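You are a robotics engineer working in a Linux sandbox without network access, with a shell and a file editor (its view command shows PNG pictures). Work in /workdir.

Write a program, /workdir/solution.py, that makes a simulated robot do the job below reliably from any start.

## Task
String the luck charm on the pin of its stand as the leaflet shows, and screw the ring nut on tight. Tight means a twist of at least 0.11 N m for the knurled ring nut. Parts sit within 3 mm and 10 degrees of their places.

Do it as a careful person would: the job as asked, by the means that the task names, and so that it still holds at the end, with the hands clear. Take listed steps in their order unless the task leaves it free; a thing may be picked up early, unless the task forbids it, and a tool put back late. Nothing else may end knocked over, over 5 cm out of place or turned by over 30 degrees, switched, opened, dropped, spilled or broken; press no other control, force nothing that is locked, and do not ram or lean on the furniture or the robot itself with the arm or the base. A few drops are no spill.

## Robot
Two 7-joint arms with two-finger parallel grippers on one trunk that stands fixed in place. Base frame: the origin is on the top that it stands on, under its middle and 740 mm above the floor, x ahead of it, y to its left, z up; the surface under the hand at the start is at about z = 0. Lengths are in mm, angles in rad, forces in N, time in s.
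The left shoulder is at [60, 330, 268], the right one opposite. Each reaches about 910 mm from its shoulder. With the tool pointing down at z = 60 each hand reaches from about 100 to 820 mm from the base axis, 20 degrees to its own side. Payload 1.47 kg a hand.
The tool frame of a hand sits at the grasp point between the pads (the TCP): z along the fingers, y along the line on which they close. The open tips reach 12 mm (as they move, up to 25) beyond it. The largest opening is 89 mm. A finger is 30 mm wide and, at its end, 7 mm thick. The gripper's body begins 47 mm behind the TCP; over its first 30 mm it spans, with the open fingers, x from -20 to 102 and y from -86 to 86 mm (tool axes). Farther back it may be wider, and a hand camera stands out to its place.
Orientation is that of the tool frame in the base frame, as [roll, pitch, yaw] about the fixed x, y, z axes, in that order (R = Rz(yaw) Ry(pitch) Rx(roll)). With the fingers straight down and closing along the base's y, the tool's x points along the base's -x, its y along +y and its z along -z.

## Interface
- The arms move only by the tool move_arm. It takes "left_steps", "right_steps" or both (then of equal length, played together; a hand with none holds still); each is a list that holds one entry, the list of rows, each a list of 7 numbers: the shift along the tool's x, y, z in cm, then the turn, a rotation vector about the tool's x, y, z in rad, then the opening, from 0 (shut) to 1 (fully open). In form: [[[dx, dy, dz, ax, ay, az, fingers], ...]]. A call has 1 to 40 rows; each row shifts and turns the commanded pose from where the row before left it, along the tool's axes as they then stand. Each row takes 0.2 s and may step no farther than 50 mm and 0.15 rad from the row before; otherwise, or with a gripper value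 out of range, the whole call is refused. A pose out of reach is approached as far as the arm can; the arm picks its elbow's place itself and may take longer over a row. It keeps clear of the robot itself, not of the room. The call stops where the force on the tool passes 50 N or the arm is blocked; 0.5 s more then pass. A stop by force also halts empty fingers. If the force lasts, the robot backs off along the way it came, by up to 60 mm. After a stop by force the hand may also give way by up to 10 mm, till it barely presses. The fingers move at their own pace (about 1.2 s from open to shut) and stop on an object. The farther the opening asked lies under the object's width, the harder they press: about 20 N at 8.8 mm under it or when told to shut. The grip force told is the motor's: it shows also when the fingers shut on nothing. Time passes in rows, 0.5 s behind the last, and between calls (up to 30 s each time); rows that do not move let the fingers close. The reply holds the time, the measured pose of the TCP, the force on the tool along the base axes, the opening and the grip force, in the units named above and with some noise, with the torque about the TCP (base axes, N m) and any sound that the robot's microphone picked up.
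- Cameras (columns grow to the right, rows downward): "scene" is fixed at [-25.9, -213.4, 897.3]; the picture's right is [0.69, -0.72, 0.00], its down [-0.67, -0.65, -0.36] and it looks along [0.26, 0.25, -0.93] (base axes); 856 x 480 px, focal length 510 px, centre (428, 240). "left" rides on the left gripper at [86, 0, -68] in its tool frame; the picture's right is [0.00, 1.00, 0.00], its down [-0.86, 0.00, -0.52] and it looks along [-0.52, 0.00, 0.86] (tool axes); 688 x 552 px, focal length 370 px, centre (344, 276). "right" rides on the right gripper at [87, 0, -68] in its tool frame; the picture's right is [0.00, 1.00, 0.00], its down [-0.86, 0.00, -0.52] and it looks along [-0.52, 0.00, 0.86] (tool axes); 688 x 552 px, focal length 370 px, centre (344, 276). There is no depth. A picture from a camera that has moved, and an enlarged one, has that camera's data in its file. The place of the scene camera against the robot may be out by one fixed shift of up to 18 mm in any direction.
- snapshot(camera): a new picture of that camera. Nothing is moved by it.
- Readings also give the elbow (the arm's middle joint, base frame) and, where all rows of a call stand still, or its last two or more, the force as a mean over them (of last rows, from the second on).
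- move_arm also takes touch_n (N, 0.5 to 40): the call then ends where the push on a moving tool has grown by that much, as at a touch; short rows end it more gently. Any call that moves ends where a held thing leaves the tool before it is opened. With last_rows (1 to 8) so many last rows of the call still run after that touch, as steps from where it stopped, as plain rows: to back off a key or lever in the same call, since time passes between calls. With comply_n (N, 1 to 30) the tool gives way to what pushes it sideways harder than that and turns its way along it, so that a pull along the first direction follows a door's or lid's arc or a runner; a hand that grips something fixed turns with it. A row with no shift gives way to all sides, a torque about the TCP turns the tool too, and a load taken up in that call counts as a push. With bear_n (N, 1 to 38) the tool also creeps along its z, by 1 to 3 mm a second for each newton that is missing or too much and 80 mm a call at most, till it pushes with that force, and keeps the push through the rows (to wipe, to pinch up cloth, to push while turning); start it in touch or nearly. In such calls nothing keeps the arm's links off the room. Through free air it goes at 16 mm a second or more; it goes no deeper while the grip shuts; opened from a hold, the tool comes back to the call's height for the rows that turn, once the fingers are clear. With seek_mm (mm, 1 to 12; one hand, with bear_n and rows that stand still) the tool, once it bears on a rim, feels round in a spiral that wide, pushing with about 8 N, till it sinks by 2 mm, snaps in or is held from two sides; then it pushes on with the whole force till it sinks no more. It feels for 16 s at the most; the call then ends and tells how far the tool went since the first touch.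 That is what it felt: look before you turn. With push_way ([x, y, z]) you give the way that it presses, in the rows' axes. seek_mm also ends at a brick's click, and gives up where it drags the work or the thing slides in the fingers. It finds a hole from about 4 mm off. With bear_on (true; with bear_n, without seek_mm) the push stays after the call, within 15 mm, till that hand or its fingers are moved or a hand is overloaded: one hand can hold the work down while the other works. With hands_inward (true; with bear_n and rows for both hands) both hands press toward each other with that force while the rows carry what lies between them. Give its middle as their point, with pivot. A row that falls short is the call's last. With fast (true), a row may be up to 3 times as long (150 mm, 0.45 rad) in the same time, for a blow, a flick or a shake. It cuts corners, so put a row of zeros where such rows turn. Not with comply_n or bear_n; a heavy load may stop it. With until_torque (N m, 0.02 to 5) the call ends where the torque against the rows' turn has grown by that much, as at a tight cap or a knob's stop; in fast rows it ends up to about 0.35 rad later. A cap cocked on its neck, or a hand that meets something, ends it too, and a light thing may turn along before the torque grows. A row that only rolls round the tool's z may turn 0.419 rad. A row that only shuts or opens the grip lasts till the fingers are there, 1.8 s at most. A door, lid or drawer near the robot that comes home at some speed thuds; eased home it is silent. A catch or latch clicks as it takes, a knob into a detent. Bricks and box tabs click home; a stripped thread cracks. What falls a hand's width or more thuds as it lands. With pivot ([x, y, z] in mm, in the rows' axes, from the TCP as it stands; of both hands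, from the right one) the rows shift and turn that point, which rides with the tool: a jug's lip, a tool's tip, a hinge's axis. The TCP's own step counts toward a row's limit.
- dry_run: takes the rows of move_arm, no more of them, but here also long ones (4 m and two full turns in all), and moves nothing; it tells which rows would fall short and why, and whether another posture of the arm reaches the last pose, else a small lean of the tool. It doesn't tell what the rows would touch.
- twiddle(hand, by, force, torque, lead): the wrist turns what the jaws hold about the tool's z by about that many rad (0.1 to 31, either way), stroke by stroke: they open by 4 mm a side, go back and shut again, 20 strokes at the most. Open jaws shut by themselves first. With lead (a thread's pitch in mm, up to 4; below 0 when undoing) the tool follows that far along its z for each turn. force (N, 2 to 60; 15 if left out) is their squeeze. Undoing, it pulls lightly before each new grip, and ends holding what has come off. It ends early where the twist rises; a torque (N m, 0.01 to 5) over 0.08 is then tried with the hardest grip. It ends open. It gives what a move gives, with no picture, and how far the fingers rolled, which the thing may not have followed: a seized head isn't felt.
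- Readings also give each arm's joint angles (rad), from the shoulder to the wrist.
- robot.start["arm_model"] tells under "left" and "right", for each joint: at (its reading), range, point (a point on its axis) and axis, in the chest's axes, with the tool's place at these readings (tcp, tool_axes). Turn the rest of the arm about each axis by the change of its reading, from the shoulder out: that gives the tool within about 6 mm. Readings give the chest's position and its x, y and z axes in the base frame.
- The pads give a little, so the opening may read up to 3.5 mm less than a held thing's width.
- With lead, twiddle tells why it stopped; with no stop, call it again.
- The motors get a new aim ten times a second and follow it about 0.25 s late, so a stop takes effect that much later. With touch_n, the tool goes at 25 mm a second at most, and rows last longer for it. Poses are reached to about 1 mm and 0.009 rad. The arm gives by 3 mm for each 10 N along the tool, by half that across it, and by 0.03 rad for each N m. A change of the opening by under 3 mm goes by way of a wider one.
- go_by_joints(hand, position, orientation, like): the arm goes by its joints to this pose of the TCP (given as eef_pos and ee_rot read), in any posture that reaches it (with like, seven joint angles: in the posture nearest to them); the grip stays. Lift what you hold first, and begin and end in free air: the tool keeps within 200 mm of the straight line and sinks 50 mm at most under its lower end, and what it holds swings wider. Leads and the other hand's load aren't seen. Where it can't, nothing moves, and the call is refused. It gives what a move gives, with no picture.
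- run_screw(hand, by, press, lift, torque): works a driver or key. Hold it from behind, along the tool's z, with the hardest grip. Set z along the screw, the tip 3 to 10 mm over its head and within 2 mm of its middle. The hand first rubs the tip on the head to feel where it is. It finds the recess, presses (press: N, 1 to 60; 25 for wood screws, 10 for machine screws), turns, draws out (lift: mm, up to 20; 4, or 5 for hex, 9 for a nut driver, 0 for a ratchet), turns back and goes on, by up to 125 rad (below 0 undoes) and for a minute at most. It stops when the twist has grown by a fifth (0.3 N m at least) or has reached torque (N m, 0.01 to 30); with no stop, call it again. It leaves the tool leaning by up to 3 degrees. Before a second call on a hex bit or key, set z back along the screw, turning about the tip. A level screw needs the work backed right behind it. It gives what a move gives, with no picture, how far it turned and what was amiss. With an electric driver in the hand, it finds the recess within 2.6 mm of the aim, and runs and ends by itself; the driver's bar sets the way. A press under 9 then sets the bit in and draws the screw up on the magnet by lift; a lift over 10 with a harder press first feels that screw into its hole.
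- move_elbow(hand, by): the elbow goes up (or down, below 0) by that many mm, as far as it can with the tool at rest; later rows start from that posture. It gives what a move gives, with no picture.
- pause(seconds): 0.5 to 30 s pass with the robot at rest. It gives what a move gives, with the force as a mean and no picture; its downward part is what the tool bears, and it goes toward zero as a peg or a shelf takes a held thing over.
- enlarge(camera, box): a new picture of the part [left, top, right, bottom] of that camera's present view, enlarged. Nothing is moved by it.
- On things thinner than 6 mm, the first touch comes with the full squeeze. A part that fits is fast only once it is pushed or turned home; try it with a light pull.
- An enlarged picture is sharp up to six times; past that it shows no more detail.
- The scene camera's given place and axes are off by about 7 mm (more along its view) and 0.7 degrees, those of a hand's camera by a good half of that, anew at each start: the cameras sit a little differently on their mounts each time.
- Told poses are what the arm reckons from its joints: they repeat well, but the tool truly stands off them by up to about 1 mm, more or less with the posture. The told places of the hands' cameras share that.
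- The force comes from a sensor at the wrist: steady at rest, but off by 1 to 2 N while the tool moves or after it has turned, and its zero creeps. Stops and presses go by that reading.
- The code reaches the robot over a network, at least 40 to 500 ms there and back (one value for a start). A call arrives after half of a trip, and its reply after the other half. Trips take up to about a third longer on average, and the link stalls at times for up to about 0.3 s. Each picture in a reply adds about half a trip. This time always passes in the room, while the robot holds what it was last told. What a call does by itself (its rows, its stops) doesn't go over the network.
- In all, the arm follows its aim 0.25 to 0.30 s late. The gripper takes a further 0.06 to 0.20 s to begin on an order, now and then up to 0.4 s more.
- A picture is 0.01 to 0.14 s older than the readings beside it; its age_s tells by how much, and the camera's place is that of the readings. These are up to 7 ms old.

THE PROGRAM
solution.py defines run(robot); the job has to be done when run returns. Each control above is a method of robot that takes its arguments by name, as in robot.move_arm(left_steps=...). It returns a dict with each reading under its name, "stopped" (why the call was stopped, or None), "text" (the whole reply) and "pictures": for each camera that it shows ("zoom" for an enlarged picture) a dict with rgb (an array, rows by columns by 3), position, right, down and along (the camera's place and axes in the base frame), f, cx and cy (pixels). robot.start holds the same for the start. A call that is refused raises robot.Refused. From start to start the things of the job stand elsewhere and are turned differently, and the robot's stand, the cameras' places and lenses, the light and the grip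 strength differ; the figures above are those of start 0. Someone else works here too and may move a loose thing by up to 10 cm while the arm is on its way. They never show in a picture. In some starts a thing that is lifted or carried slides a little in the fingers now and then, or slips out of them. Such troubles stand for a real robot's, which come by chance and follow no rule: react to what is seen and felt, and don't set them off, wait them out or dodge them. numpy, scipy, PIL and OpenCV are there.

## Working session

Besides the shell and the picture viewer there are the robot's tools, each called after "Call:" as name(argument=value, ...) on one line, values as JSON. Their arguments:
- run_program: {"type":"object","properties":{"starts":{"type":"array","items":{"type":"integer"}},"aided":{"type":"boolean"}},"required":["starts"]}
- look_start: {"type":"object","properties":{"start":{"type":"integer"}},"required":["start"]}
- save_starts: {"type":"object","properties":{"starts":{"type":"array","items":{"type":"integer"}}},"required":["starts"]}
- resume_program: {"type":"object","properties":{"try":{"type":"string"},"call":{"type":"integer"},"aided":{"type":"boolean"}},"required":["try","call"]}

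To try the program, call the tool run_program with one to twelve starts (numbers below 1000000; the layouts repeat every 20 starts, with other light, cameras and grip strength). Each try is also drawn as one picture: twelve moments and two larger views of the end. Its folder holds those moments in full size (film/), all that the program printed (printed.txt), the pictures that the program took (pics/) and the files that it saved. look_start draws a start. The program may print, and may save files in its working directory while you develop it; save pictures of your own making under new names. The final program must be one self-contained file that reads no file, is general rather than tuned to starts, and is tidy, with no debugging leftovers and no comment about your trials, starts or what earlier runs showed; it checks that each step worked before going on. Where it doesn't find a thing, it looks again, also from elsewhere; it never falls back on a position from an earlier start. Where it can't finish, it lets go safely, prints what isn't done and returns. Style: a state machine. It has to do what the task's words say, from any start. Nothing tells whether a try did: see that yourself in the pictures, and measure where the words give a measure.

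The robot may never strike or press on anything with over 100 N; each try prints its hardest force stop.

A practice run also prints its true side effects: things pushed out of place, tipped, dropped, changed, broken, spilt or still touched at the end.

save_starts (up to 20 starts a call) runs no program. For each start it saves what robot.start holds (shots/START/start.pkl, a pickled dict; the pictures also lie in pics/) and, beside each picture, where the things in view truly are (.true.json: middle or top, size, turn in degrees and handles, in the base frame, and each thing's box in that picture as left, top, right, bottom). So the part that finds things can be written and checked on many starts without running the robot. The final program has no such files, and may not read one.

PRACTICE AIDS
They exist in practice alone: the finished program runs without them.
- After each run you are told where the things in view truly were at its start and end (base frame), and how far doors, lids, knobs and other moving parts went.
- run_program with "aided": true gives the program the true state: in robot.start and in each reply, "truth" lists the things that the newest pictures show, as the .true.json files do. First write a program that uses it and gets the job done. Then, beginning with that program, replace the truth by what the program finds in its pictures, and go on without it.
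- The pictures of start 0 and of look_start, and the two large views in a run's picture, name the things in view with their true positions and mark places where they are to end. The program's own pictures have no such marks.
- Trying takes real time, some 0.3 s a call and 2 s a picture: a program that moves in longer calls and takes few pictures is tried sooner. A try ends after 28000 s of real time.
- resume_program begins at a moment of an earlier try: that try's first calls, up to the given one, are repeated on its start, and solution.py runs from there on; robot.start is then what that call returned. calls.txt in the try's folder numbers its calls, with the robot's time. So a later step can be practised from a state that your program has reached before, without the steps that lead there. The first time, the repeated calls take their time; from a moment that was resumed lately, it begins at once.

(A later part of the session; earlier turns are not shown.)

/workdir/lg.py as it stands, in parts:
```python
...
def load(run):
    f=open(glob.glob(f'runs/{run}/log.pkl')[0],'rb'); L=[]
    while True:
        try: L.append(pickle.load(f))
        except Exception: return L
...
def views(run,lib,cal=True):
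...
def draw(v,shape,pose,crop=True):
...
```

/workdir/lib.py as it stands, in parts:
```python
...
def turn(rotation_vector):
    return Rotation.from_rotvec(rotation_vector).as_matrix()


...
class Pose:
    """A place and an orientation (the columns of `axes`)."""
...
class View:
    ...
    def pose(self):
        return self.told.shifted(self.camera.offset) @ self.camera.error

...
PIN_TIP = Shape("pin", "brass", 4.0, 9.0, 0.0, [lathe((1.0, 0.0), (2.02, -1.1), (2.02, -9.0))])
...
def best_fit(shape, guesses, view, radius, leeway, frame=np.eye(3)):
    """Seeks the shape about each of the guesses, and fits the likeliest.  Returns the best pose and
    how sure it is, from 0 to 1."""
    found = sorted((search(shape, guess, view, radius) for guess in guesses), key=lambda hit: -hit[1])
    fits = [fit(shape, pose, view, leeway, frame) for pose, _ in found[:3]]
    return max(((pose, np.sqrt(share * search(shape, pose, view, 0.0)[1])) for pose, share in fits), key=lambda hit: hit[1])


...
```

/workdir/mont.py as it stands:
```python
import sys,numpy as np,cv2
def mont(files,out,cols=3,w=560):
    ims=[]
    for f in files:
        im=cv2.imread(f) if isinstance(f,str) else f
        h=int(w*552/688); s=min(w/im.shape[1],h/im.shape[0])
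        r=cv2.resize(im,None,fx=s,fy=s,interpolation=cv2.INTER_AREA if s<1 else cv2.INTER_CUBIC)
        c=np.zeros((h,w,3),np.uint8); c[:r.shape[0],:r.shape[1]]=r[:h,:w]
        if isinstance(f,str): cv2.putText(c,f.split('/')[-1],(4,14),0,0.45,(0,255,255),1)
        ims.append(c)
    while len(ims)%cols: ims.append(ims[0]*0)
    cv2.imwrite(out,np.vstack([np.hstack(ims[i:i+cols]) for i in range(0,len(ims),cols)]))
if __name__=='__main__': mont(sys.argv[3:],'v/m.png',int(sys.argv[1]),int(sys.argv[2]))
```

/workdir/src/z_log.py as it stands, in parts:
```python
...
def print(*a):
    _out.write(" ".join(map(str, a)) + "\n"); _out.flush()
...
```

```bash
cd /workdir && grep ^SELF runs/010_start0/out.txt | sed -E 's/^[^(]*\(row [0-9]+: //; s/[-0-9.]+/N/g' | sort | uniq -c | sort -rn | cut -c1-260; grep -A3 "until_torque" runs/010_start12/out.txt | head -3 | cut -c1-400; grep -E "^pin|^PIN|TROUBLE|STATE CARRY" runs/009_start7/out.txt | head -14; cat > t_p2.py <<'E'
import lib,sys
from lg import *
from lib import *
from mont import mont
lib.DEBUG=lambda *a:0
L,A,V=views('009_start7',lib)
vs=[v for v in V if v.tag.startswith('CARRY rose')][:8]; ims=[]
for v in vs:
    tip,s=best_fit(PIN_TIP,[Pose(np.array([187.2,-125.1,212]),np.eye(3))],v,9.0,(2.0,2.0,0.1,.003,.003,.003),v.pose.axes)
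    print(tip.place,s); ims.append(draw(v,PIN_TIP,tip))
mont(ims,'v/m.png',4,400)
L=load('010_start12'); print([ {k:v for k,v in r.items() if k not in('pictures','truth','text') and not k.startswith(('left','right','chest'))} for n,k,r,t in L if n=='twiddle'][-1])
E
python t_p2.py
```

```text
    110 the arm would meet the robot's body; short by N mm and N rad; no clear posture reaches the last pose from here)
     25 the arm would meet the other arm; short by N mm and N rad; no clear posture reaches the last pose from here)
     20 SELF mast N N N N N h
     15 the arm would meet the robot's body; short by N mm and N rad; no clear posture reaches the last pose from here; it does with the tool turned by [N, N, N] rad about the base axes)
      9 joint N at its end (N is at the shoulder); short by N mm and N rad; no clear posture reaches the last pose from here)
      3 joint N, N at its end (N is at the shoulder); short by N mm and N rad; no clear posture reaches the last pose from here)
   #104 319s move_arm r 25 {'until_torque': 0.13} [295.8, -56.1, 224.1] F [-0.4, -0.2, 0.2] T 0.03 w 21.6 26.0 [ 0.4 -0.4  0.5  2.4  0.2  1.1  0.6] ['stopped in row 18 (right hand): the torque grew by the amount asked; the commanded pose is now the measured one']
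CAP torque [ 0.03 -0.06  0.03] -3091.63
   #105 320s move_arm r 25 {'until_torque': 0.13} [295.8, -56.0, 224.1] F [0.0, 0.3, 0.0] T -0.07 w 21.6 26.5 [ 0.4 -0.4  0.5  2.4  0.2  1.1  0.6] ['stopped in row 4 (right hand): the torque grew by the amount asked; the commanded pose is now the measured one']
STATE CARRY rosewood bead
pin [ 189.41 -124.18  209.36] 0.66
pin [ 188.72 -124.37  210.16] 0.88
PIN [ 189.18 -124.25  209.86] 0.54
pin [ 188.72 -124.41  210.17] 0.88
PIN [ 189.15 -124.29  209.84] 0.55
pin [ 189.64 -123.93  209.05] 0.75
PIN [ 189.74 -124.04  210.1 ] 0.73
PIN [ 189.75 -124.1   210.13] 0.75
TROUBLE the pin is not where it was
STATE CARRY rosewood bead
pin [ 189.67 -124.72  211.02] 0.93
pin [ 189.97 -124.32  211.23] 0.93
PIN [ 189.56 -124.04  210.68] 0.14
[ 189.39 -124.17  209.37] 0.6710243351942333
[ 188.72 -124.36  210.15] 0.8923657901627469
[ 188.71 -124.41  210.17] 0.8819412968254201
[ 189.64 -123.94  209.04] 0.7378890101078149
[ 189.66 -124.69  211.01] 0.9265320706959401
[ 189.95 -124.31  211.21] 0.9316188081949901
{'stopped': 'the twist at the wrist rose to the torque asked for', 'clock': 312.4, 'fingers rolled': 3.386, 'strokes': 4}
```

View /workdir/v/m.png

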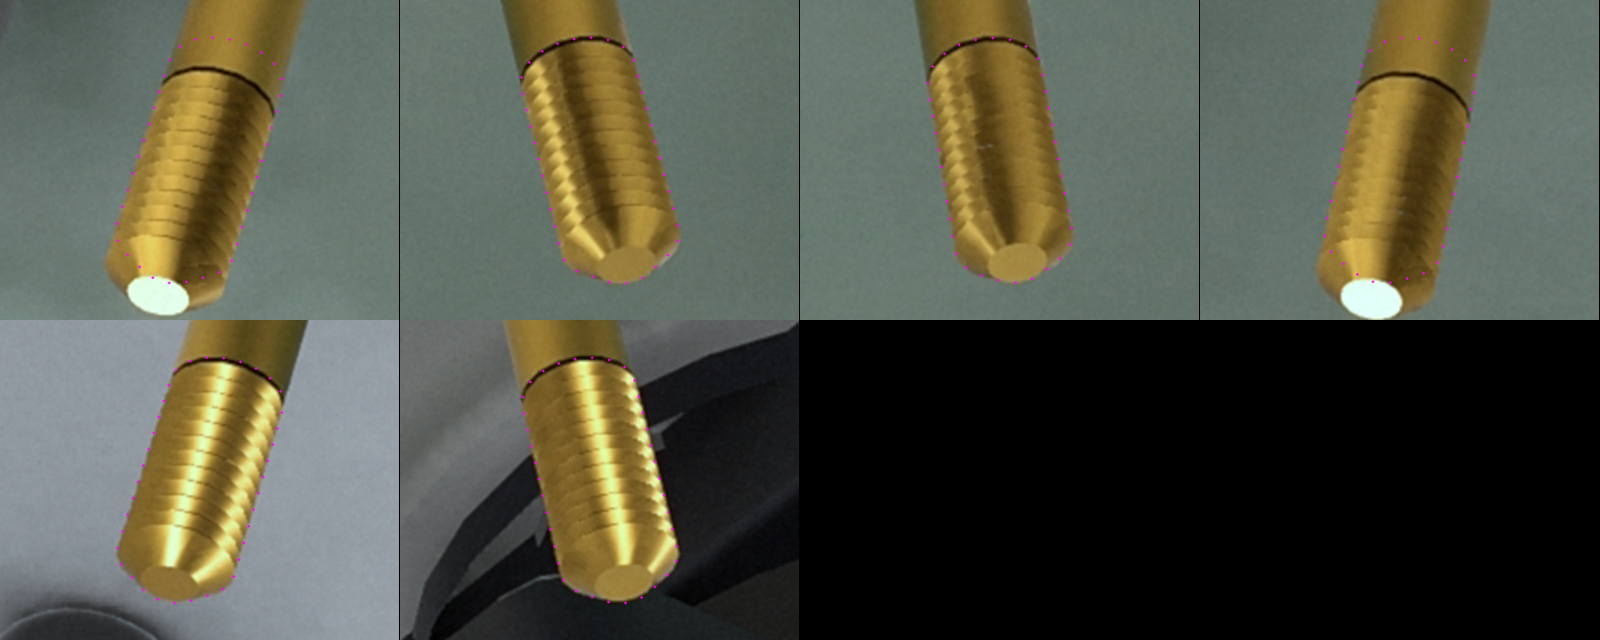

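```bash
cd /workdir && cat > t_cmd.py <<'E'
from lg import *
from lib import *
import sys
for run in sys.argv[1:]:
    L=load(run); C={}; E=[]; line=[]; last=None
    for n,k,r,t in L:
        if n=='go_by_joints': C[k['hand']]=Pose(np.array(k['position']),Rotation.from_euler('xyz',k['orientation']).as_matrix()); h=k['hand']; C[h]=Pose(np.array(r[h+'_eef_pos']),C[h].axes)
        elif n=='move_arm':
            h='left' if 'left_steps' in k else 'right'
            if h not in C: continue
            for row in k[h+'_steps'][0]: C[h]=C[h]@Pose(10*np.array(row[:3]),turn(row[3:6]))
            if r['stopped'] or 'comply_n' in k or 'bear_n' in k: del C[h]; continue
            e=np.array(r[h+'_eef_pos'])-C[h].place
            if t.startswith(('CAP','CARRY')):
                if t!=last and t.startswith('CARRY'): print()
                print('%s%.1f,%.1f'%('*' if 'touch_n' in k else '',e[0],e[1]),end=' '); 
            last=t
E
python t_cmd.py 009_start12 009_start15
```

```text
-0.8,0.6 -0.3,0.6 -0.6,0.9 -0.4,0.5 0.1,1.0 *-0.3,0.9 -0.5,1.2 -0.3,1.6 -0.3,1.4 -0.3,1.1 *-0.2,1.8 -0.5,2.0 -0.5,1.4 -0.6,1.6 -1.0,1.7 *-0.7,1.5 -0.5,1.8 0.0,1.9 -0.7,1.7 -0.4,1.4 *-0.2,2.0 -1.0,2.0 -0.2,1.6 -1.0,1.9 -0.6,2.1 
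0.1,-1.4 0.4,-1.1 -0.1,-1.4 -0.2,-1.3 -0.1,-1.6 *-0.1,-1.2 -0.3,-1.4 -0.4,-1.7 0.3,-1.5 -0.2,-1.2 *-0.0,-1.6 -0.4,-1.4 0.4,-1.0 -0.0,-1.7 -0.1,-0.9 *0.1,-1.2 -0.3,-1.1 0.7,-1.0 0.4,-1.4 0.2,-1.1 
-0.6,0.6 -0.9,0.7 -0.0,0.7 -0.6,0.4 -0.1,0.9 
0.9,1.1 1.1,1.9 1.5,1.5 0.9,1.2 1.3,0.9 *1.3,1.2 1.2,1.3 0.9,1.3 1.7,1.3 1.1,1.5 *1.5,1.4 1.2,1.6 0.8,1.0 1.1,1.2 1.0,1.5 *0.8,0.8 0.9,1.6 1.3,1.2 1.7,1.7 0.7,1.3 
0.1,1.6 -0.7,1.4 -0.6,2.1 -0.7,2.1 -0.7,1.7 
0.2,-1.0 1.0,-1.1 0.7,-1.6 0.4,-1.7 0.2,-1.7 
0.2,0.6 0.4,0.6 0.6,0.4 -0.0,0.2 -0.2,0.8 
0.0,-2.3 -0.0,-1.5 
0.3,0.1 0.3,0.3 0.3,0.6 -0.1,-0.1 -0.1,0.3 *0.1,0.2 -0.1,0.1 -0.1,-0.2 0.6,0.4 -0.4,-0.1 *0.3,0.2 0.3,0.2 0.3,0.4 0.2,0.3 0.0,0.2 *-0.2,0.2 -0.3,0.4 -0.1,-0.2 0.1,0.5 -0.1,0.0 
0.0,0.3 -0.6,0.1 0.4,-0.1 -0.0,0.3 -0.3,0.8 *-0.2,0.1 -0.1,0.1 -0.3,0.9 0.5,0.1 0.4,0.0 
-0.5,1.3 -0.4,0.4 -0.7,0.8 -0.4,0.8 -0.0,0.8 
-0.1,0.4 0.3,-0.3 -0.1,-0.3 0.5,0.2 -0.2,-0.3 *0.4,-0.7 0.7,-0.7 0.8,-0.5 1.3,0.2 0.4,-0.5 *0.9,-0.5 1.6,-0.6 1.7,-0.1 1.9,0.0 2.0,0.0 *0.9,-0.4 0.8,-0.5 0.4,0.0 0.9,0.3 0.8,-0.7 
0.6,-1.5 0.7,-1.4 1.1,-1.2 0.6,-1.2 0.8,-1.1 
0.6,-1.4 1.0,-1.2 0.3,-1.4 0.7,-1.6 0.3,-1.4 
-1.5,-0.8 -1.0,-0.8 -1.2,-0.6 -1.0,-0.5 -1.0,-1.2 
-0.4,1.5 -0.1,0.8 
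```

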